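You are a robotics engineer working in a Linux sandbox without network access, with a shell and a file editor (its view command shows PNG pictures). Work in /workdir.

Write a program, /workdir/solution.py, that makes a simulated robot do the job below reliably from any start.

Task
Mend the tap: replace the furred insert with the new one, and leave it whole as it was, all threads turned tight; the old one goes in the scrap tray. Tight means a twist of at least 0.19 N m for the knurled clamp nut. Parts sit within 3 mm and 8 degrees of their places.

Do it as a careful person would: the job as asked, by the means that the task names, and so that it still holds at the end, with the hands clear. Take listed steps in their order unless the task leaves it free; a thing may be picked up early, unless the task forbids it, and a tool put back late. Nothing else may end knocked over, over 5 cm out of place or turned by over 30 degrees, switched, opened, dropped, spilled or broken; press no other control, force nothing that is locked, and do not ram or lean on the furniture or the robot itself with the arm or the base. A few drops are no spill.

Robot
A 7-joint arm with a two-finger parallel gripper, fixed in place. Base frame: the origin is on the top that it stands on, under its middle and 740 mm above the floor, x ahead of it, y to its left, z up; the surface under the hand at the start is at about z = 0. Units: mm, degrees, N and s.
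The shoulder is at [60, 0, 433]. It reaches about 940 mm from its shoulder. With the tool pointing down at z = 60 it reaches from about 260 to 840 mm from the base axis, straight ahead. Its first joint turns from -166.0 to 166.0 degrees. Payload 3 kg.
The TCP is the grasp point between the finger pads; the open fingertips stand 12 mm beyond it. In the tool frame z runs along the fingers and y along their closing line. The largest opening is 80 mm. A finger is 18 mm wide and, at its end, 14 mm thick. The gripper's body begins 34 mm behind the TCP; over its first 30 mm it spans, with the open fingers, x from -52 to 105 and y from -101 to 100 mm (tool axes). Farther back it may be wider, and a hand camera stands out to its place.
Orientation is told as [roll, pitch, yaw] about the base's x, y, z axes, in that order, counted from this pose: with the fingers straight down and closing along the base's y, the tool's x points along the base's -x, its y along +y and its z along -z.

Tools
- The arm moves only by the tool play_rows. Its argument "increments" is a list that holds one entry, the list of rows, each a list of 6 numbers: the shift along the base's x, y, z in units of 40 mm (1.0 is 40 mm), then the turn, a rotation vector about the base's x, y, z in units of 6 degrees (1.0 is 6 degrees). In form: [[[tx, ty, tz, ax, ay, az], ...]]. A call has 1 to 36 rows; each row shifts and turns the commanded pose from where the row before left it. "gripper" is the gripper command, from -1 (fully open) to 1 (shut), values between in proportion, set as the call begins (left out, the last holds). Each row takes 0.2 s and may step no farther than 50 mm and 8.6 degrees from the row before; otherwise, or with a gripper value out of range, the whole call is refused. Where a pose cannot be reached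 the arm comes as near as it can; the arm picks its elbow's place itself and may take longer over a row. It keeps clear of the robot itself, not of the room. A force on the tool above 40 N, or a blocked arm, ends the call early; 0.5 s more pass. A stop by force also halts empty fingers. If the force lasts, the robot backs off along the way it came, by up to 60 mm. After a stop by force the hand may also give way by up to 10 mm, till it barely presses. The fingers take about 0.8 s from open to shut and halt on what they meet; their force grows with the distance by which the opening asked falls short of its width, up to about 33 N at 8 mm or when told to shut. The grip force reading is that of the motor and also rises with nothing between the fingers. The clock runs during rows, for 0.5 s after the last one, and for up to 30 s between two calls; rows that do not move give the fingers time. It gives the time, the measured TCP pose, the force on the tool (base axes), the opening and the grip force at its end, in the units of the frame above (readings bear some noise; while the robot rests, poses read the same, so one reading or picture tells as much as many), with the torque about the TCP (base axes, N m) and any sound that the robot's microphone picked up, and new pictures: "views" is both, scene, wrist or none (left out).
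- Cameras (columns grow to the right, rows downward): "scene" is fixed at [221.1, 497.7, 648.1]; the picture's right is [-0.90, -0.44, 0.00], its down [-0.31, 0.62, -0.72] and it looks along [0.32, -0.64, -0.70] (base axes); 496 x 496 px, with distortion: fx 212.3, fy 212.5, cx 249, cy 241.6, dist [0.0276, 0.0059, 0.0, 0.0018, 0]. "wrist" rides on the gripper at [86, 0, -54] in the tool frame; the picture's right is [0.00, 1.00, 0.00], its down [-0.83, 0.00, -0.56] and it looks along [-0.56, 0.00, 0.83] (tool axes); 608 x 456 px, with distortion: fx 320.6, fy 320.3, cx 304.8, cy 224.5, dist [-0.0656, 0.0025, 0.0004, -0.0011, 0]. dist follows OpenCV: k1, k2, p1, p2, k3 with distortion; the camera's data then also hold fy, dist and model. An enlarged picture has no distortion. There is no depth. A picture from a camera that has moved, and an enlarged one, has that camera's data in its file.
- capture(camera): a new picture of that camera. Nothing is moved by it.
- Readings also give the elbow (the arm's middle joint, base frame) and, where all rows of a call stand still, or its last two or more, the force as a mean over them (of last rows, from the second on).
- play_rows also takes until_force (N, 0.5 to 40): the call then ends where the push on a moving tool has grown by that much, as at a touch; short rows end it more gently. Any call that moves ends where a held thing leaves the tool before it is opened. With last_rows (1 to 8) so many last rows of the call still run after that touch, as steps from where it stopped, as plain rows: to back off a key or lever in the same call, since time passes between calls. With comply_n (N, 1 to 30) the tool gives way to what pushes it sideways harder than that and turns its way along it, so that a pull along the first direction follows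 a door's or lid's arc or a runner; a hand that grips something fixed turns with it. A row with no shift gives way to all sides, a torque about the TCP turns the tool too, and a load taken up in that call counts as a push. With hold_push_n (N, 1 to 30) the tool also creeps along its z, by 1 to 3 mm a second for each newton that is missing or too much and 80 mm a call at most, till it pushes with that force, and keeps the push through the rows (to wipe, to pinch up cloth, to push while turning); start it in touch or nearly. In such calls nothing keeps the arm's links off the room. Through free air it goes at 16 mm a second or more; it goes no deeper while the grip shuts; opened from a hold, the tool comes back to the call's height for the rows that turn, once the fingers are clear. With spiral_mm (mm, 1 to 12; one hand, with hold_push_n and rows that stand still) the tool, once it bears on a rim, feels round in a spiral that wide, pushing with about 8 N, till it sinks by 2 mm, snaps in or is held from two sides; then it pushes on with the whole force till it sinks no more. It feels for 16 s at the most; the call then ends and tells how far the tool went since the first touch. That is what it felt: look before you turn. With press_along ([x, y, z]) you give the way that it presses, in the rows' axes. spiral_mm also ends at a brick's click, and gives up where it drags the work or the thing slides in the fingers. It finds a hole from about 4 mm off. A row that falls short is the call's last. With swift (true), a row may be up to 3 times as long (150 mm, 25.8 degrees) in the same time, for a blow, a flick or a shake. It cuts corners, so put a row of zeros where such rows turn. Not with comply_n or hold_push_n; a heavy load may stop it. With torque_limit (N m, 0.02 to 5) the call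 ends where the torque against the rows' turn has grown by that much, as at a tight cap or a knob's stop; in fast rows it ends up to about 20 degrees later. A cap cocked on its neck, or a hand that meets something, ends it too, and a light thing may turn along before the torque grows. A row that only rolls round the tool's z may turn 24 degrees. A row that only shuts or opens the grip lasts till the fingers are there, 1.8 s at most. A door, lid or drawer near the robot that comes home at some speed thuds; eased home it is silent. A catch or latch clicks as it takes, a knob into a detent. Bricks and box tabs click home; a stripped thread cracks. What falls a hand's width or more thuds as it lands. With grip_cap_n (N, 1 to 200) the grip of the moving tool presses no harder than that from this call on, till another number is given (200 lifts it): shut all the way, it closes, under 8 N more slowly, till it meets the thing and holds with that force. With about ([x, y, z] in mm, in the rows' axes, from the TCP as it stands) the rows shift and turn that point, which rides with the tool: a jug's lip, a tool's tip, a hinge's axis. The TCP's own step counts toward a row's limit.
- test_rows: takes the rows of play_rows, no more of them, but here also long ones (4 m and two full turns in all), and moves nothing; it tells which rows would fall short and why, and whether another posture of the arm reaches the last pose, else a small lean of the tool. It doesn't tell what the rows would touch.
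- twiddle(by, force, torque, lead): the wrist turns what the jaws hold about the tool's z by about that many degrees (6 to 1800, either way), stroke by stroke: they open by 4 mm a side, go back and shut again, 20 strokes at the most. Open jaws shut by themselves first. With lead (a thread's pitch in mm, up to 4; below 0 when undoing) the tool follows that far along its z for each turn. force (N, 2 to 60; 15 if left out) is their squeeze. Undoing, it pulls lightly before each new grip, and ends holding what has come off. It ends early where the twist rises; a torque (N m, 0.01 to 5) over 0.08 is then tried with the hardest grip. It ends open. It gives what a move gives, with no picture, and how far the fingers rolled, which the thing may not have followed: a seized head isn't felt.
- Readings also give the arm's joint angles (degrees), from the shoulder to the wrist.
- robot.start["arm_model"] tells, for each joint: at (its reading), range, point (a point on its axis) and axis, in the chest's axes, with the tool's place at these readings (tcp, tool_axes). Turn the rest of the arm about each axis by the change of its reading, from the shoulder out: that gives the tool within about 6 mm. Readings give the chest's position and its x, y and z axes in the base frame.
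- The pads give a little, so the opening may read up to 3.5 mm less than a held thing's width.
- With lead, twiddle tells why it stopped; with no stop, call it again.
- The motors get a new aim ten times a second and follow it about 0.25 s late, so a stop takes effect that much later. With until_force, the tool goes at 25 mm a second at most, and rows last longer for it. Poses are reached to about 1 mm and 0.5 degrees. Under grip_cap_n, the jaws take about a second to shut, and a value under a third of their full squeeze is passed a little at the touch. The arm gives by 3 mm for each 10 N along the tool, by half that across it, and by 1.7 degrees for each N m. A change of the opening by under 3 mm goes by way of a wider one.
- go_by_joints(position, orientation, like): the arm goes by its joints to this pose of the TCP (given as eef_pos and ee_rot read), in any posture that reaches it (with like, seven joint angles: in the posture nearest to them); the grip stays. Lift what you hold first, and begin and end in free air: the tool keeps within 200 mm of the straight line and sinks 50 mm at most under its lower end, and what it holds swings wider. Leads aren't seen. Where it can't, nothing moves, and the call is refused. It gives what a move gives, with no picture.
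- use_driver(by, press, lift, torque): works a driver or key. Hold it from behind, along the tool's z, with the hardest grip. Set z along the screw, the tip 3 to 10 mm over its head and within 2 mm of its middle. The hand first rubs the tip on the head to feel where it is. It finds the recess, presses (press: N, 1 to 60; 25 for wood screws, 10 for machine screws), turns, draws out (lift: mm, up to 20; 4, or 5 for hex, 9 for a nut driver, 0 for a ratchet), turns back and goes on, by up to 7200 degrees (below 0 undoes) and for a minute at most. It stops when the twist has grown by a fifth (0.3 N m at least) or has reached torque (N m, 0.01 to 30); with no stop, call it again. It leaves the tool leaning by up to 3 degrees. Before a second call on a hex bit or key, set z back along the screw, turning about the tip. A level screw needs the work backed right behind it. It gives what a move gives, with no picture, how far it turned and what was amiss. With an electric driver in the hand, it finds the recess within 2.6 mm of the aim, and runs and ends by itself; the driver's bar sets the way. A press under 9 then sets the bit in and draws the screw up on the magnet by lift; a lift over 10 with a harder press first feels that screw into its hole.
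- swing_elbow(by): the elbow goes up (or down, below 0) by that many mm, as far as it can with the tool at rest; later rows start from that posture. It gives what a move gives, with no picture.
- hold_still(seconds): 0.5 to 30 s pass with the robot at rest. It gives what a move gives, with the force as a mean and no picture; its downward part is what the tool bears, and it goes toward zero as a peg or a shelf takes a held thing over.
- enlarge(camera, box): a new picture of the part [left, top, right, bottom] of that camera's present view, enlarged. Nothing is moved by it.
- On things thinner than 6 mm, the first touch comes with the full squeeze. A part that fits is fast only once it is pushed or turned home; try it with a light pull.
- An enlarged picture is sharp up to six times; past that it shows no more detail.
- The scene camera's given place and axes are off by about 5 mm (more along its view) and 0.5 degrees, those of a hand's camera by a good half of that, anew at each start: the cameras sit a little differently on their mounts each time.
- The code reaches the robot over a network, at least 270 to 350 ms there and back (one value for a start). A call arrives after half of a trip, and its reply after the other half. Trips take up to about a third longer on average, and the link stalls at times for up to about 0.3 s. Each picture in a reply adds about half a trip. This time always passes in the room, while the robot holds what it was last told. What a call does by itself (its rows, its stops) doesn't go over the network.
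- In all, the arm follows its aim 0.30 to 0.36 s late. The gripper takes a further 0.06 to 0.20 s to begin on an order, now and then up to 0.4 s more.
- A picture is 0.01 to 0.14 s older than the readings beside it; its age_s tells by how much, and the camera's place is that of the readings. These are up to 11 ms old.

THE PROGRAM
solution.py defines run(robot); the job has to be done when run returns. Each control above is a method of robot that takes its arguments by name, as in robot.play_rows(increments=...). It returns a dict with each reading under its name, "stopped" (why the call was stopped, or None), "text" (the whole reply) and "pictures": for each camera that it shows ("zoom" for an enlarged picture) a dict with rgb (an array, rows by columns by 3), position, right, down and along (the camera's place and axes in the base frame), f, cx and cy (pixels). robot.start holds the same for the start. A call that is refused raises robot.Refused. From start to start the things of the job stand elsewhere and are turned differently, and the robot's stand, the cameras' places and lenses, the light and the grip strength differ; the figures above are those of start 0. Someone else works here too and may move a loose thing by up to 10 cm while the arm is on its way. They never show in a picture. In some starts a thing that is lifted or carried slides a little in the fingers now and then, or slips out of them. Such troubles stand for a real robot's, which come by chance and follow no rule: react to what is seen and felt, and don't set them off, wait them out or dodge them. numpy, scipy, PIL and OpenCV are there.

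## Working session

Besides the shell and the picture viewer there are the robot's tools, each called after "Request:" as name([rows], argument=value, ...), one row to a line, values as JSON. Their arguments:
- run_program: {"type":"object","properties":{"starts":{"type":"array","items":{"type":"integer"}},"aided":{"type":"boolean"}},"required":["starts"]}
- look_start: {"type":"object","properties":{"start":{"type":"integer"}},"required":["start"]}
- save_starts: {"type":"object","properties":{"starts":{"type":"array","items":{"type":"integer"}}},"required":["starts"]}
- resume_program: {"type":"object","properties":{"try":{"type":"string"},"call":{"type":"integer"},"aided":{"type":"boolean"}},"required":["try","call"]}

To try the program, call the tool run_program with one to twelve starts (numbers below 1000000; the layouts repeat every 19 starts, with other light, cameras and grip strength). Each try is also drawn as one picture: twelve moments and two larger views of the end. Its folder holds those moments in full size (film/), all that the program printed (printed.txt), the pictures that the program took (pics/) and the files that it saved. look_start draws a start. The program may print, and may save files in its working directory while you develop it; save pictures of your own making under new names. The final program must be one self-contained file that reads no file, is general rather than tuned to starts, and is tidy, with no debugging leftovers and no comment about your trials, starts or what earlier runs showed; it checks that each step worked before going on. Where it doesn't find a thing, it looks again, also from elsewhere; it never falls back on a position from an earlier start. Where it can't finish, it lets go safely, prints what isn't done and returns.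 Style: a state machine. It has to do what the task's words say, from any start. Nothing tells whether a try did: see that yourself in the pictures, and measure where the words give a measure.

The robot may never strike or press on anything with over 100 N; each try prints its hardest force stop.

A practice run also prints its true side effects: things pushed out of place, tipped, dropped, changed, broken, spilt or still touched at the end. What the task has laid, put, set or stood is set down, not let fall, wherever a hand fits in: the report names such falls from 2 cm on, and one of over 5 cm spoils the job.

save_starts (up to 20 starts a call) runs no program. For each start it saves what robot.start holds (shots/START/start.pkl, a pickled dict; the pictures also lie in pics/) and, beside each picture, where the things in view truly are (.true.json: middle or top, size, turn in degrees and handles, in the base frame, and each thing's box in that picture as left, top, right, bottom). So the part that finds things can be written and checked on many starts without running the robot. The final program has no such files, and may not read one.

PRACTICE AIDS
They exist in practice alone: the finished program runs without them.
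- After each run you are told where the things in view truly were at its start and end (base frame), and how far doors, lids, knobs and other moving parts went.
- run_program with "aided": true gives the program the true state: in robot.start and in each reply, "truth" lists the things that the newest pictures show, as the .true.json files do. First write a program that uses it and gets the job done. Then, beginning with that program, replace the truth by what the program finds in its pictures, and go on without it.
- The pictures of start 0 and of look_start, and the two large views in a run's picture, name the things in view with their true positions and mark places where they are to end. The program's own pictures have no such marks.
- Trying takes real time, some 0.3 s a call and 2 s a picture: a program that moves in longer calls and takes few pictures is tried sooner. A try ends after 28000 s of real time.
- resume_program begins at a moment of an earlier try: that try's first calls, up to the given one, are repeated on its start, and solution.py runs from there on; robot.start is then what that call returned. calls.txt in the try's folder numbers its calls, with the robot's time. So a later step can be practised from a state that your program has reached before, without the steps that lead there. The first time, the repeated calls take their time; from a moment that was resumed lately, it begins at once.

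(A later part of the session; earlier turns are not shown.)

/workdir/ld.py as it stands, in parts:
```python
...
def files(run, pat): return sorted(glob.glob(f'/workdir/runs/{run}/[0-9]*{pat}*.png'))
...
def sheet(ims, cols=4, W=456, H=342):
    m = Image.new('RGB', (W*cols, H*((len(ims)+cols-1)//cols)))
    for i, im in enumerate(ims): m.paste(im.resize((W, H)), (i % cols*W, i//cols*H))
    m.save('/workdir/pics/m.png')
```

```bash
cd /workdir; cat src/f_job.py; cat src/z_dev.py; cat /tmp/drop.py; cat ld.py lg.sh
```

```text
# ---------------------------------------------------------------- the job

STROKE = (-70.0, 170.0)   # the hand's twist at the two ends of a stroke on the nut
TIGHT, FIRM = 0.21, 0.29   # N m: enough for the nut, and the most that is asked of it
FIT_TURNS = (0, 0, 4, -4, 90, 90, 8, -8)
MOST_TRIES = len(FIT_TURNS)


class Job:
    """A state machine: each state is a method that gives the next one, or None at the end.

    Each step takes one part (look, grasp, lift), delivers it (park, scrap or fit) and checks it.
    """

    def __init__(self, robot):
        self.refusal = robot.Refused
        self.arm = Arm(robot)
        self.things = things = Things()
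        self.bench = Bench(things)
        self.steps = ([(part, self.park) for part in things.stack] + [(things.old, self.scrap)]
                      + [(part, self.fit) for part in [things.new] + things.stack[::-1]])
        self.home = self.arm.tool[:2, 3]
        self.views = []
        self.guide = None        # where the thing stands that the next part must slip over
        self.nut_is_on = True
        self.tries = self.misfits = 0

    @property
    def part(self):
        return self.steps[0][0]

    @property
    def deliver(self):
        return self.steps[0][1]

    def run(self):
        state = self.survey
        while state:
            try:
                state = state()
            except (Setback, self.refusal) as trouble:
                print(f"Setback: {trouble}")
                self.tries += 1
                if state in (self.give_up, self.finish):
                    return
                if self.tries >= MOST_TRIES:
                    state = self.give_up
                else:
                    state = self.after_slip if isinstance(trouble, Slipped) else self.back_off

    # ------------------------------------------------------------ moves that states share

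    def travel(self, goal, opening=None):
        width = self.arm.opening if opening is None else opening
        self.arm.move(*self.bench.route(self.arm, goal, width), opening=opening)

    def limber(self):
        """Straightens the arm, high over the tap, if its posture has drifted."""
        if self.arm.is_bent():
            self.travel(upright(apply(self.bench.tap, (0, 0, 390)), MIDDLE_TWIST))
            self.arm.straighten()

    def confirm(self, part, guess):
        """Looks closely whether a part stands near a guess, and notes its pose."""
        part.pose = guess
        tool, _ = self.bench.grasp(part, self.arm)
        self.travel(raised(tool, HOVER), WIDE_OPEN)
        found = locate(part, self.arm.look_at(part, guess, 14), guess, 14)
        if found is not None:
            part.pose = found
        return found is not None

    def sightings(self, thing):
        """Places where a thing may stand, as seen from above its last place and round the tap."""
        tap = self.bench.tap[:2, 3]
        away = thing.pose[:2, 3] - tap
        vantages = [tap + away * min(1, 280 / (norm(away) + 1))]
        vantages += [tap + 140 * heading(turn) for turn in (0, 120, 240)]
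        for vantage in vantages:
            self.travel(upright((*vantage, 350), twist_of(self.arm.aim)))
            places = candidates(thing, self.arm.look_round(), vantage, 330)
            yield from [place for place in places if self.bench.is_open(place)][:3]

    def set_down(self, tool):
        """Lowers the held part until the surface bears it, and lets go."""
        arm, part, z = self.arm, self.part, tool[2, 3]
        if not arm.feel(z - 10, 4, slow=18) or abs(arm.tool[2, 3] - z) > 8:
            raise Setback(f"the {part.name} did not come to rest where it should")
        arm.let_go(12 if part is self.things.old else 24)

    def grip_nut(self, twist):
        """Winds the open hand back round the nut and grips it."""
        arm, nut = self.arm, self.things.nut
        nut.pose = raised(self.bench.tap, nut.seat)
        arm.spin(twist)
        arm.ease(upright(apply(nut.pose, (0, 0, nut.grip + 0.7)), twist))
        arm.shut_on(nut)

    def nip_up(self):
        """Turns the nut on by small steps; gives the twist that it bears in the last of them."""
        torques = []
        while len(torques) < 3 or (len(torques) < 8 and np.mean(torques[-3:]) < FIRM):
            self.arm.spin(twist_of(self.arm.aim) - 2.5)
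            torques.append(self.arm.torque)
        return np.mean(torques[-3:])

    # ------------------------------------------------------------ states

    def survey(self):
        """Finds the tap, the tray, the new insert and the free table."""
        arm, things, bench = self.arm, self.things, self.bench
        vantage = self.home + 130 * heading(100 * self.tries) * bool(self.tries)
        arm.move(raised(arm.aim, 450 - arm.aim[2, 3]), upright((*vantage, 450), twist_of(arm.aim)),
                 wary=bool(self.tries))
        self.views += arm.look_round()
        for rank, guess in enumerate(find_taps(self.views, vantage, 560)):
            above = upright((*guess[:2, 3], 430), twist_of(arm.aim))
            if shortfall(above) == 0:
                arm.move(above, wary=bool(rank or self.tries))
                views = arm.look_round()
                tap, agreement = fit_tap(self.views + views, find_taps(views, guess[:2, 3], 60)[0])
                if agreement > 0.47:
                    break
        else:
            raise Setback("the tap was not found")
        self.views += views
        arm.move(upright((*tap[:2, 3], 260), twist_of(arm.aim)))
        near = arm.look_round()
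        tap, _ = fit_tap(self.views + near, tap)
        arm.camera.table_colour = np.median(colours_on(views + near, tap, 160, 0), 0)
        for thing in (things.tray, things.new):
            places = candidates(thing, self.views + near, tap[:2, 3], 480)
            if not places:
                raise Setback(f"the {thing.name} was not found")
            thing.pose = places[0]
        for part in things.stack + [things.old]:
            part.pose = part.fitted(tap)
        bench.tap = tap
        bench.map_clutter(self.views)
        self.tries = 0
        return self.look

    def look(self):
        """Makes sure of the place of the step's part."""
        self.limber()
        if self.part is self.things.nut and self.nut_is_on:
            return self.find_axis
        return self.grasp if self.confirm(self.part, self.part.pose) else self.search

    def search(self):
        """Looks for a part that is not where it was thought to be."""
        part, last = self.part, self.part.pose
        if apart(last, self.bench.tap) < 40:
            if self.confirm(part, raised(self.bench.tap, part.seat)):
                return self.grasp
        part.pose = last
        for guess in self.sightings(part):
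            if self.confirm(part, guess):
                return self.grasp
        part.pose = last
        self.tries += 3
        raise Setback(f"the {part.name} was not found")

    def grasp(self):
        arm, part = self.arm, self.part
        tool, room = self.bench.grasp(part, arm)
        if room < 8:
            tool, room = self.bench.grasp(part, arm, (0, -15, 15, -22, 22, -28, 28))
        self.travel(raised(tool, 42), part.width + 26)
        arm.ease(raised(tool, 27))
        arm.feel(tool[2, 3], 10, step=4)
        if abs(arm.tool[2, 3] - tool[2, 3]) > 3:
            raise Setback(f"the hand met something on its way to the {part.name}")
        arm.shut_on(part)
        return self.lift

    def find_axis(self):
        """Measures the tap's axis and the camera's error closely, on the nut."""
        arm, nut = self.arm, self.things.nut
        self.travel(upright(apply(self.bench.tap, (0, 0, 215)), twist_of(arm.aim)), WIDE_OPEN)
        nut.pose = nut.fitted(self.bench.tap)
        views = arm.look_round(lambda: arm.look_at(nut, nut.pose, 8))
        arm.camera.knowledge = 0.3 * arm.camera.knowledge
        placed, agreement = refine(NUT + BOSS.raised(21).bare(), views, nut.pose,
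                                   [2, 2, 0, 0, 0, 0], (3, 2, 1.2, 0.8, 0.6), calibrate=True)
        if agreement > nut.likeness:
            self.bench.tap = moved_to(self.bench.tap, placed[:2, 3])
        elif not self.tries:
            raise Setback("the clamp nut was not seen on the tap")
        arm.ease(upright(apply(self.bench.tap, (0, 0, 180)), twist_of(arm.aim)), nut.width + 18)
        if arm.feel(nut.seat + nut.grip + 2, 10):
            raise Setback("the hand met something on its way to the clamp nut")
        return self.tighten if self.deliver == self.fit else self.unscrew

    def unscrew(self):
        """Turns the nut stroke by stroke until a light pull finds it free."""
        arm = self.arm
        for stroke in range(9):
            self.grip_nut(STROKE[0])
            arm.spin(STROKE[1], rise=1.2)
            if (stroke >= 4 or self.tries) and not arm.feel(arm.aim[2, 3] + 12, 10, step=2):
                self.nut_is_on = False
                return self.lift
            arm.let_go(15)
        raise Setback("the clamp nut did not come off")

    def lift(self):
        """Draws the held part out of the tap, or raises it off the table."""
        arm, part = self.arm, self.part
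        rise = 25
        if self.bench.on_tap(part):
            rise = part.mouth + 10 - part.pose[2, 3]
        if arm.feel(arm.aim[2, 3] + rise, 15):
            self.nut_is_on |= part is self.things.nut and self.bench.on_tap(part)
            raise Setback(f"the {part.name} is caught")
        return self.carry

    def carry(self):
        return self.deliver if tilt_of(self.arm.held @ DOWN) < 10 else self.regrasp

    def park(self):
        tool = self.bench.parking(self.part, self.arm)
        self.travel(raised(tool, 70))
        self.set_down(tool)
        self.part.pose = pose(self.part.pose[:2, 3], yaw_of(self.part.pose)) @ self.part.rest
        return self.check

    def regrasp(self):
        """Stands a part that is held aslant on free table, to take it again."""
        self.park()
        self.arm.move(raised(self.arm.aim, HOVER))
        self.tries += 1
        return self.look if self.tries < MOST_TRIES else self.give_up

    def scrap(self):
        """Makes sure of the tray's place and stands the furred insert in it."""
        arm, tray = self.arm, self.things.tray
        for guess in chain([tray.pose], self.sightings(tray)):
            tray.pose = guess
            self.travel(raised(self.bench.in_tray(self.part, arm), HOVER))
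            found = locate(tray, arm.look(), guess, 20)
            if found is not None:
                break
        else:
            raise Setback("the scrap tray was not found")
        tray.pose = found
        tool = self.bench.in_tray(self.part, arm)
        self.travel(raised(tool, 45))
        arm.ease(raised(tool, 32))
        self.set_down(tool)
        self.part.pose = pose((*self.part.pose[:2, 3], TRAY_FLOOR), yaw_of(self.part.pose))
        return self.check

    def fit(self):
        """Sees how the part sits in the fingers, lines it up and pushes it home."""
        arm, part, bench = self.arm, self.part, self.bench
        turn = FIT_TURNS[self.misfits] * bool(part.period)
        turn = turn if turn != 90 or part is self.things.cartridge else 0
        place = bench.tap[:2, 3] if self.guide is None or self.misfits % 2 else self.guide
        target = pose((*place, part.seat), yaw_of(bench.tap) + turn)
        twist = (twist_of(arm.aim) + MIDDLE_TWIST) / 2
        twist = STROKE[1] if part is self.things.nut else twist
        lead = part.mouth - part.seat
        self.travel(raised(bench.fitting(part, arm.held, target, twist), lead + 16))
        seen = locate_held(part, arm.look_at(part, part.pose, 6), part.pose)
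        if seen is not None:
            arm.held = inv(arm.tool) @ seen
        if tilt_of(arm.held @ DOWN) > 10:
            return self.regrasp
        tool = bench.fitting(part, arm.held, target, twist)
        arm.ease(raised(tool, lead + 4))
        if not self.push_home(tool[2, 3]):
            self.misfits += 1
            raise Setback(f"the {part.name} did not go home")
        if apart(arm.tool, tool) > 1.2:
            arm.follow([moved_to(arm.aim, tool[:2, 3])] * 2)
        part.pose = pose((*place, part.seat), yaw_of(part.pose)) @ part.sag
        if part is self.things.nut:
            return self.tighten
        arm.let_go()
        return self.check

    def push_home(self, z):
        """Pushes lightly, then a little harder, then feeling round; tells whether it is home."""
        arm = self.arm
        for force, spiral in ((5, False), (10, False), (5, True)):
            if spiral:
                arm.follow([arm.aim] * 10, hold_push_n=6, spiral_mm=3)
            touched = arm.feel(z - 7, force, step=3)
            if touched and abs(arm.tool[2, 3] - z) < 2.5:
                return True
        return False

    def tighten(self):
        """Turns the nut on stroke by stroke until the wrist feels it tight."""
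        arm, nut = self.arm, self.things.nut
        self.nut_is_on = True
        fast_strokes = 3 if arm.part is nut else 0
        for stroke in range(9):
            if arm.part is None:
                self.grip_nut(STROKE[1])
            rate = 22 if stroke < fast_strokes else 10
            stopped = arm.spin(STROKE[0], rise=-1.2, rate=rate, torque_limit=0.17)
            if (stopped or arm.torque > 0.15) and self.nip_up() >= TIGHT:
                arm.let_go()
                nut.pose = nut.fitted(self.bench.tap)
                return self.check
            arm.let_go(15)
        raise Setback("the clamp nut did not get tight")

    def check(self):
        """Backs away and makes sure that the part stays where it belongs."""
        arm, part, things = self.arm, self.part, self.things
        arm.move(raised(arm.aim, HOVER))
        found = locate(part, arm.look_at(part, part.pose, 10), part.pose, 10)
        if found is None:
            raise Setback(f"the {part.name} is not seen where it was put")
        part.pose = found
        if self.deliver == self.fit:
            askew = abs(wrap(yaw_of(found) - yaw_of(self.bench.tap))) * (part is things.lever)
            if apart(found, self.bench.tap) > 2.5 or askew > 3:
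                raise Setback(f"the {part.name} sits askew")
            self.guide = found[:2, 3] if part is things.new else None
            if part in (things.shroud, things.ring):
                view = arm.look_at(things.cartridge, things.cartridge.pose, 4)
                stem, _ = refine(STEM, [view], things.cartridge.pose, [1.5, 1.5, 0, 0, 0, 3])
                self.guide = stem[:2, 3]
        self.steps.pop(0)
        self.tries = self.misfits = 0
        return self.look if self.steps else self.finish

    def back_off(self):
        """After a setback: comes clear and takes the step up again."""
        arm = self.arm
        if self.bench.tap is None:
            return self.survey
        if arm.part is self.things.nut and self.nut_is_on:
            arm.let_go()
        if arm.part:
            self.lift()
            self.limber()
            return self.carry
        arm.feel(arm.aim[2, 3] + 50, 15)
        return self.look

    def after_slip(self):
        """Lowers whatever the fingers still pinch, opens them and looks for the part."""
        arm, part = self.arm, self.part
        arm.part = None
        arm.follow([arm.aim] * 3)
        if arm.opening > 3:
            arm.feel(max(arm.aim[2, 3] - 150, 14), 4, step=3)
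        arm.follow([arm.aim], opening=part.width + 26)
        arm.feel(arm.aim[2, 3] + 50, 15)
        return self.search

    def finish(self):
        self.arm.move(raised(self.arm.aim, 340 - self.arm.aim[2, 3]))

    def give_up(self):
        """Tells what is not done, stands down what is held and comes clear."""
        verbs = {self.park: "take off", self.scrap: "scrap", self.fit: "fit"}
        print("Not done:", "; ".join(f"{verbs[how]} the {part.name}" for part, how in self.steps))
        if self.arm.part:
            try:
                self.lift()
                self.park()
            except Setback:
                self.arm.feel(10, 5, step=3)
                self.arm.let_go()
        return self.finish


def run(robot):
    Job(robot).run()


# ================================================================ development appendix
import json as _json, time as _time, traceback as _tb
from PIL import Image as _Image
_LOG = open('log.txt', 'w')
def _log(*a): print(*a, file=_LOG, flush=True)
np.set_printoptions(precision=2, suppress=True, linewidth=200)
_S = dict(n=0, calls=0, job=None, state='', truth={}, r=None)
_NAMES = {'lever':'tap lever','heat stop ring':'heat stop ring','shroud':'tap shroud','clamp nut':'knurled clamp nut','cartridge':'tap cartridge','furred insert':'furred insert','new insert':'new insert','scrap tray':'scrap tray'}
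def _p(m): return 'None' if m is None else '(%.1f %.1f %.1f y%.1f t%.1f)' % (*m[:3, 3], yaw_of(m), tilt_of(m))
def _true(th):
    t = _S['truth'].get(_NAMES[th.name])
    return '' if not t else 'TRUE %s y%s t%s' % (t.get('centre', t.get('top')), t['yaw'], t.get('tilt'))
_T0 = _time.time()
def _count():
    _S['calls'] += 1
    if _S['calls'] > 900 or _time.time() - _T0 > 3000: raise RuntimeError('dev cap')
class _Spy:
    def __init__(s, robot): s.robot = robot; s.start = robot.start; s.Refused = robot.Refused; _S['r'] = robot.start
    def _note(s, r):
        _count()
        _S['truth'].update({t['name']: t for t in (r.get('truth') or [])})
        for k, p in (r.get('pictures') or {}).items():
            job = _S['job']
            name = '%03d_%s_%s%s' % (_S['n'], _S['state'], job.part.name.split()[-1 if 'insert' not in job.part.name else 0] if job.steps else '', 'z' if k == 'zoom' else ''); _S['n'] += 1
            _Image.fromarray(p['rgb']).save(name + '.png', compress_level=1)
            _json.dump({a: np.array(b).tolist() for a, b in p.items() if a != 'rgb'} | {'eef': _S['r']['eef_pos'], 'rot': _S['r']['ee_rot'], 'truth': _S['truth'], 'w': _S['r']['grip_width'], 'err': job.arm.camera.error.tolist()}, open(name + '.json', 'w'))
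            _log(_S['calls'], '   pic', name)
        return r
    def capture(s, **k): return s._note(s.robot.capture(**k))
    def test_rows(s, **k):
        r = s.robot.test_rows(**k); _count()
        if 'every row' not in r['text']: _log(_S['calls'], '   test', r['text'][:170])
        return r
    def go_by_joints(s, **k):
        j = _S['r']['joint angles']
        try: r = s._note(s.robot.go_by_joints(**k))
        except s.Refused as e: _count(); _log(_S['calls'], '   go_by_joints refused', e, j); raise
        _S['r'] = r; _log(_S['calls'], '   go_by_joints', j, '->', r['joint angles'], 't', r['time'], 'e', np.round(np.array(r['eef_pos']) - k['position'], 1), r['stopped'] or '')
        return r
    def enlarge(s, **k): return s._note(s.robot.enlarge(**k))
    def play_rows(s, **k):
        rows = np.array(k['increments'][0]); goal = _S['job'].arm.aim[:3, 3] + rows[:, :3].sum(0) * 40
        r = s._note(s.robot.play_rows(**k)); _S['r'] = r
        extra = [l[:150] for l in r['text'].split('\n') if not l.startswith(('joints allow', 'mean force', 'stopped in')) and l.split(':')[0] not in ('time','eef_pos','ee_rot','contact_force','moment','grip_width','finger_force','joint angles','elbow','chest position','chest axes')]
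        _log(_S['calls'], ' n%d' % len(rows), {a[:7]: round(b, 2) for a, b in k.items() if a != 'increments'} or '', 't', r['time'], 'p', r['eef_pos'], 'e', np.round(np.array(r['eef_pos']) - goal, 1), 'r', r['ee_rot'], 'F', r['contact_force'], 'Mz', r['moment'][2], 'w', r['grip_width'], 'f', r['finger_force'], 'j', ' '.join('%.0f' % j for j in r['joint angles']), 'STOP ' + r['stopped'][:50] if r['stopped'] else '', extra or '')
        return r
def _wrap_state(name):
    f = getattr(Job, name)
    def g(self):
        _S['state'] = name; t = _time.process_time()
        _log('==', name, self.part.name if self.steps else '', 'tries', self.tries)
        try: return f(self)
        except Exception as e: _log('!!', type(e).__name__, e); raise
        finally:
            if name in ('survey', 'find_axis'): _log('   tap', _p(self.bench.tap), 'tray', _p(self.things.tray.pose), 'new', _p(self.things.new.pose), 'cam', self.arm.camera.error, _true(self.things.shroud), 'cpu %.1f' % (_time.process_time() - t))
    setattr(Job, name, g)
for _n in 'survey look search grasp find_axis unscrew lift park regrasp scrap fit tighten check back_off after_slip finish give_up'.split(): _wrap_state(_n)
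_refine = refine
def refine(*a, **k):
    out = _refine(*a, **k); _S.setdefault('ag', []).append(round(float(out[1]), 2)); return out
def _wrap_fn(name):
    f = globals()[name]
    def g(thing, view, guess, *a):
        _S['ag'] = []; out = f(thing, view, guess, *a)
        _log('   ', name, thing.name, 'guess', _p(guess), '->', _p(out), _S['ag'], _true(thing)); return out
    globals()[name] = g
_wrap_fn('locate'); _wrap_fn('locate_held')
_grasp = Bench.grasp
def _g(self, part, now, leans=(0,)):
    tool, room = _grasp(self, part, now, leans); _log('    grasp pose', _p(tool @ DOWN), 'twist %.0f room %.0f' % (twist_of(tool), room)); return tool, room
Bench.grasp = _g
def run(robot):
    job = _S['job'] = Job(_Spy(robot))
    try: job.run()
    except Exception: _log(_tb.format_exc()); print(_tb.format_exc()[-600:])
    print('end', _S['r']['time'], 'calls', _S['calls'], 'left', len(job.steps))

import random
_rng = random.Random(0)
def _drop(self):
    arm, part = self.arm, self.part
    _S['state'] = 'drop'
    tool = self.bench.parking(part, arm)
    top = raised(tool, _rng.uniform(90, 190))
    self.travel(top)
    tip = _rng.choice([0, 0, 25, 50]); way = heading(_rng.uniform(0, 360))
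    if part.name == 'lever': way = heading(yaw_of(part.pose))
    tipped = moved_to(nudge(np.r_[0, 0, 0, tip * way, 0]) @ arm.aim, arm.aim[:3, 3])
    try: arm.move(tipped)
    except Setback: pass
    arm.part = None
    d = heading(_rng.uniform(0, 360))
    poses = [pose(d * 30 * k) @ arm.aim for k in (1, 1.5)]
    try: arm.follow(poses, opening=arm.opening + 12)
    except Setback: pass
    arm.move(raised(arm.aim, 350 - arm.aim[2, 3]), upright((*top[:2, 3], 350), twist_of(arm.aim)), opening=80)
    _S['truth'].pop(_NAMES[part.name], None)
    arm.look_round()
    t = _S['truth'].get(_NAMES[part.name])
    print('DROP', part.name, 'tip', tip, 'from', np.round(top[:3, 3]), '->', t and (t['centre'], t['yaw'], t.get('tilt')), _S['truth'].get('pressure ring', {}).get('centre') if part.name == 'cartridge' else '')
    if t:
        c = np.array(t['centre']); part.pose = pose(c[:2])
        if c[2] > 0 and norm(c[:2] - top[:2, 3]) < 150 and shortfall(upright((*c[:2], 300), 45)) == 0:
            _S['state'] = 'near'
            arm.move(upright((*c[:2], 300), twist_of(arm.aim)))
            arm.look_round(lambda: arm.look_at(self.things.shroud, pose(c[:2]), 60 if part.name == 'lever' else 25))
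    self.steps.pop(0); self.tries = 0
    return self.look if self.deliver != self.fit or self.part is self.things.new else None
_carry = Job.carry
Job.carry = lambda self: (lambda: _drop(self))
_run = run
def run(robot):
    _rng.seed(int(robot.start['pictures']['wrist']['rgb'].sum()))
    _run(robot)
import json, glob, pickle, numpy as np, cv2
from PIL import Image, ImageDraw
import mend as M
np.set_printoptions(precision=2, suppress=True, linewidth=170)
def pic(f):
    d = json.load(open(f[:-4] + '.json')); d['rgb'] = np.array(Image.open(f).convert('RGB')); return d
def camera(run):
    d = pic(sorted(glob.glob(f'/workdir/runs/{run}/000_*.png'))[0]); r = d['rot']
    return M.Camera(d, M.pose(d['eef'], r[2], r[1], r[0]) @ M.DOWN)
def views(run, files, cam=None):
    cam = cam or camera(run); ps = [pic(f) for f in files]
    cam.error = np.array(ps[0]['err'])
    return [M.View(cam, p, p['w']) for p in ps]
def files(run, pat): return sorted(glob.glob(f'/workdir/runs/{run}/[0-9]*{pat}*.png'))
def draw(view, shape, placed):
    im = Image.fromarray(view.picture['rgb']); d = ImageDraw.Draw(im)
    e = shape.seen_from(M.apply(M.inv(placed), view.eye))
    for x, y in view.project(M.apply(placed, e[:, :3])): d.ellipse([x-1, y-1, x+1, y+1], fill='lime')
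    return im
def sheet(ims, cols=4, W=456, H=342):
    m = Image.new('RGB', (W*cols, H*((len(ims)+cols-1)//cols)))
    for i, im in enumerate(ims): m.paste(im.resize((W, H)), (i % cols*W, i//cols*H))
    m.save('/workdir/pics/m.png')
#!/bin/bash
# lg.sh run pattern before after
grep -B${3:-5} -A${4:-10} -E "$2" runs/$1/log.txt | sed -E "s/ e \[[^]]*\]//; s/Mz \S+ //; s/: the force on the tool changed by ?//; s/ +/ /g" | cut -c1-${5:-230}
```

```bash
cd /workdir; cat dims.json | head -c 1500; echo; for s in 0 2 3 8 10 13 14 17; do echo "== $s"; grep DROP runs/032_start$s/printed.txt; ls runs/032_start$s | grep -E "near.*png" | tr '\n' ' '; echo; done; cat mont.py
```

```text
{"px0": -73.17041624725604, "px1": 133.98797680760626, "py": 59.02236677901454, "pz": 6.675143801694672, "sx0": -60.19051419147969, "sx1": 119.43101699158343, "sy": 44.92648041774636, "sr": 6.1296732811852435, "sz": 8.589766113246718, "fr": 31.84057963696778, "fz": 12.1995838973881, "r_o": 16.453209274511952, "r_oz": 7.137814556486945, "r_i": 8.6579062112325, "r_f": 16.35899483951643, "s_i": 13.44589421122923, "s_iz": 65.33586047655075, "s_o": 25.773972919547223, "s_oz": 62.359296271013676, "s_f": 27.803034194925146, "n_o": 22.994491457296785, "n_oz": 55.458459552458805, "n_i": 13.243967481489507, "n_iz": 55.33979547505536, "n_f": 23.948383642181902, "n_c": 23.94822108882059, "n_cz": 54.28378879919795, "c_b": 11.661991389057281, "c_bz": 45.1500423234091, "c_r": 17.621601407070948, "c_z1": 7.109684639418216, "c_z2": 11.829101655842049, "c_z0": 0.46854293497538957, "c_s": 4.928148417366268, "c_sz": 71.1977399899785, "p_o": 18.83360739303645, "p_oz": 30.743227688950192, "p_f": 18.95930799664881, "p_fz": 23.406781574897792, "i_o": 17.445395022944282, "i_oz": 20.847692152806022, "i_p": 3.9611206237707597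, "i_py": 10.507582487202411, "i_pz": 21.32249689848069, "i_bx": 7.910106666768943, "i_by": 2.9793945648105367, "i_bz": 26.938443353442246, "i_f": 17.356549090170734, "i_g": 17.5, "i_g1": 6.0, "i_g2": 16.0, "k_o": 20.715292233537816, "k_oz": 97.95563709710432, "k_i": 18.566436989143085, "k_iz": 98.93164837964886, "k_b": 27.702161982610207, "k_bz": 87.68950877462412, "k_x": 7.767280
== 0
DROP lever tip 0 from [281. 273. 173.] -> ([254.0, 305.0, 11.0], 122.0, 7) 
DROP heat stop ring tip 0 from [476. 139. 182.] -> ([479.0, 134.0, 4.0], 60.0, 0) 
DROP shroud tip 0 from [371. 123. 244.] -> ([383.0, 128.0, 33.0], 59.0, 0) 
DROP clamp nut tip 0 from [581. 138. 167.] -> ([584.0, 137.0, 28.0], 88.0, 0) 
DROP cartridge tip 0 from [446.  48. 191.] -> ([443.0, 48.0, 36.0], 90.0, 0) [443.0, 48.0, 28.0]
DROP furred insert tip 0 from [551.  33. 167.] -> ([496.0, 105.0, 18.0], 44.0, 90) 
DROP new insert tip 25 from [611. 408. 132.] -> ([604.0, 487.0, 14.0], -128.0, 0) 
017_near_leverz.png 018_near_leverz.png 019_near_leverz.png 020_near_leverz.png 026_near_ringz.png 027_near_ringz.png 028_near_ringz.png 029_near_ringz.png 035_near_shroudz.png 036_near_shroudz.png 037_near_shroudz.png 038_near_shroudz.png 047_near_nutz.png 048_near_nutz.png 049_near_nutz.png 050_near_nutz.png 056_near_cartridgez.png 057_near_cartridgez.png 058_near_cartridgez.png 059_near_cartridgez.png 065_near_furredz.png 066_near_furredz.png 067_near_furredz.png 068_near_furredz.png 074_near_newz.png 075_near_newz.png 076_near_newz.png 077_near_newz.png 
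== 2
DROP lever tip 25 from [574.  77. 154.] -> ([546.0, 19.0, 11.0], 175.0, 176) 
DROP heat stop ring tip 25 from [ 709. -133.  124.] -> ([691.0, -141.0, 4.0], -48.0, 180) 
DROP shroud tip 0 from [710. -28. 213.] -> ([698.0, -29.0, 33.0], 120.0, 0) 
DROP clamp nut tip 25 from [680.  77. 241.] -> ([661.0, 103.0, 28.0], -88.0, 0) 
DROP cartridge tip 25 from [575. 152. 159.] -> ([505.0, 39.0, 18.0], 155.0, 89) [507.0, 44.0, 18.0]
DROP furred insert tip 0 from [379.   2. 141.] -> ([368.0, 5.0, 14.0], 117.0, 0) 
DROP new insert tip 25 from [410. 107. 209.] -> ([403.0, 89.0, 18.0], 92.0, 90) 
017_near_leverz.png 018_near_leverz.png 019_near_leverz.png 020_near_leverz.png 026_near_ringz.png 027_near_ringz.png 028_near_ringz.png 029_near_ringz.png 035_near_shroudz.png 036_near_shroudz.png 037_near_shroudz.png 038_near_shroudz.png 047_near_nutz.png 048_near_nutz.png 049_near_nutz.png 050_near_nutz.png 056_near_cartridgez.png 057_near_cartridgez.png 058_near_cartridgez.png 059_near_cartridgez.png 065_near_furredz.png 066_near_furredz.png 067_near_furredz.png 068_near_furredz.png 074_near_newz.png 075_near_newz.png 076_near_newz.png 077_near_newz.png 
== 3
DROP lever tip 0 from [209. 345. 127.] -> ([195.0, 385.0, 11.0], 120.0, 7) 
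DROP heat stop ring tip 25 from [405. 208. 149.] -> ([402.0, 222.0, 17.0], 11.0, 90) 
DROP shroud tip 0 from [495. 284. 156.] -> ([495.0, 293.0, 33.0], 90.0, 0) 
DROP clamp nut tip 0 from [345. 148. 150.] -> ([332.0, 152.0, 28.0], 91.0, 0) 
DROP cartridge tip 0 from [495. 193. 232.] -> ([500.0, 192.0, 36.0], 31.0, 0) [500.0, 192.0, 28.0]
DROP furred insert tip 0 from [480. 103. 203.] -> ([467.0, 97.0, 14.0], 30.0, 0) 
DROP new insert tip 0 from [585. 419. 148.] -> ([590.0, 408.0, 14.0], 94.0, 0) 
017_near_leverz.png 018_near_leverz.png 019_near_leverz.png 020_near_leverz.png 026_near_ringz.png 027_near_ringz.png 028_near_ringz.png 029_near_ringz.png 035_near_shroudz.png 036_near_shroudz.png 037_near_shroudz.png 038_near_shroudz.png 047_near_nutz.png 048_near_nutz.png 049_near_nutz.png 050_near_nutz.png 056_near_cartridgez.png 057_near_cartridgez.png 058_near_cartridgez.png 059_near_cartridgez.png 065_near_furredz.png 066_near_furredz.png 067_near_furredz.png 068_near_furredz.png 074_near_newz.png 075_near_newz.png 076_near_newz.png 077_near_newz.png 
== 8
DROP lever tip 50 from [404. 610. 153.] -> ([447.0, 692.0, 11.0], -15.0, 176) 
DROP heat stop ring tip 0 from [387. 551. 162.] -> ([377.0, 553.0, 4.0], -30.0, 0) 
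DROP shroud tip 0 from [164. 716. 195.] -> ([194.0, 961.0, 28.0], 173.0, 90) 
DROP clamp nut tip 50 from [133. 670. 214.] -> ([66.0, 538.0, 24.0], 83.0, 90) 
DROP cartridge tip 0 from [104. 640. 236.] -> ([109.0, 643.0, 36.0], 4.0, 0) [109.0, 640.0, 44.0]
DROP furred insert tip 25 from [149. 460. 129.] -> ([172.0, 442.0, 18.0], -125.0, 90) 
DROP new insert tip 50 from [374. 475. 168.] -> ([380.0, 655.0, 8.0], 106.0, 180) 
022_near_ringz.png 023_near_ringz.png 024_near_ringz.png 025_near_ringz.png 039_near_nutz.png 040_near_nutz.png 041_near_nutz.png 042_near_nutz.png 048_near_cartridgez.png 049_near_cartridgez.png 050_near_cartridgez.png 051_near_cartridgez.png 057_near_furredz.png 058_near_furredz.png 059_near_furredz.png 060_near_furredz.png 
== 10
DROP lever tip 0 from [639. 341. 134.] -> ([626.0, 278.0, 11.0], -165.0, 176) 
DROP heat stop ring tip 25 from [461. 147. 173.] -> ([610.0, 254.0, 12.0], 174.0, 31) 
017_near_leverz.png 018_near_leverz.png 019_near_leverz.png 020_near_leverz.png 
== 13
DROP lever tip 50 from [ 32. 683. 121.] -> ([92.0, 767.0, 11.0], 98.0, 176) 
DROP heat stop ring tip 50 from [ 18. 625. 189.] -> ([-27.0, 806.0, 4.0], 33.0, 180) 
DROP shroud tip 25 from [ 33. 579. 207.] -> ([50.0, 823.0, 28.0], 172.0, 90) 
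DROP clamp nut tip 50 from [  3. 550. 165.] -> ([-3.0, 560.0, 28.0], 0.0, 0) 
DROP cartridge tip 0 from [-12. 685. 208.] -> ([-4.0, 682.0, 36.0], -57.0, 0) [-3.0, 682.0, 28.0]
DROP furred insert tip 25 from [274. 459. 173.] -> ([251.0, 451.0, 18.0], -174.0, 90) 
DROP new insert tip 0 from [ 33. 460. 117.] -> ([25.0, 457.0, 14.0], 30.0, 0) 
017_near_leverz.png 018_near_leverz.png 019_near_leverz.png 020_near_leverz.png 039_near_nutz.png 040_near_nutz.png 041_near_nutz.png 042_near_nutz.png 048_near_cartridgez.png 049_near_cartridgez.png 050_near_cartridgez.png 051_near_cartridgez.png 057_near_furredz.png 058_near_furredz.png 059_near_furredz.png 060_near_furredz.png 066_near_newz.png 067_near_newz.png 068_near_newz.png 069_near_newz.png 
== 14
DROP lever tip 0 from [366. 274. 128.] -> ([362.0, 307.0, 11.0], 90.0, 7) 
DROP heat stop ring tip 25 from [426.  63. 203.] -> ([430.0, 69.0, 4.0], -80.0, 180) 
017_near_leverz.png 018_near_leverz.png 019_near_leverz.png 020_near_leverz.png 026_near_ringz.png 027_near_ringz.png 028_near_ringz.png 029_near_ringz.png 
== 17
DROP lever tip 0 from [ 458. -568.  178.] -> ([412.0, -531.0, 11.0], 113.0, 7) 
DROP heat stop ring tip 50 from [ 638. -343.  180.] -> ([1611.0, -421.0, -724.0], 7.0, 90) 
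DROP shroud tip 25 from [ 263. -343.  162.] -> ([274.0, -357.0, 33.0], 86.0, 0) 
DROP clamp nut tip 50 from [ 683. -282.  235.] -> ([682.0, -275.0, 24.0], -164.0, 90) 
DROP cartridge tip 50 from [ 564. -177.  168.] -> ([598.0, -97.0, 18.0], 163.0, 90) [596.0, -104.0, 18.0]
DROP furred insert tip 50 from [ 623. -388.  136.] -> ([719.0, -366.0, 18.0], -54.0, 90) 
DROP new insert tip 25 from [ 593. -357.  116.] -> ([505.0, -333.0, 14.0], 13.0, 0) 
018_near_leverz.png 019_near_leverz.png 020_near_leverz.png 021_near_leverz.png 032_near_shroudz.png 033_near_shroudz.png 034_near_shroudz.png 035_near_shroudz.png 048_near_nutz.png 049_near_nutz.png 050_near_nutz.png 051_near_nutz.png 057_near_cartridgez.png 058_near_cartridgez.png 059_near_cartridgez.png 060_near_cartridgez.png 066_near_furredz.png 067_near_furredz.png 068_near_furredz.png 069_near_furredz.png 075_near_newz.png 076_near_newz.png 077_near_newz.png 078_near_newz.png 
import sys
from PIL import Image, ImageDraw
cols=int(sys.argv[1]); fs=sys.argv[2:]
W,H=608,456
M=Image.new('RGB',(W*cols,H*((len(fs)+cols-1)//cols)))
for i,f in enumerate(fs):
    im=Image.open(f).convert('RGB'); im.thumbnail((W,H)); ImageDraw.Draw(im).text((4,4),f.split('/')[-1],fill=(255,0,0)); M.paste(im,((i%cols)*W,(i//cols)*H))
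M.save('pics/m.png')
```

```bash
cd /workdir; python3 - <<'E'
from ld import *
fs=[]
for r,p in [('032_start17','near_cartridge'),('032_start2','near_cartridge'),('032_start17','near_nut'),('032_start13','near_furred')]:
    fs+=files(r,p)
sheet([Image.open(f) for f in fs],4,456,342)
E
```

```text
(no output)
```

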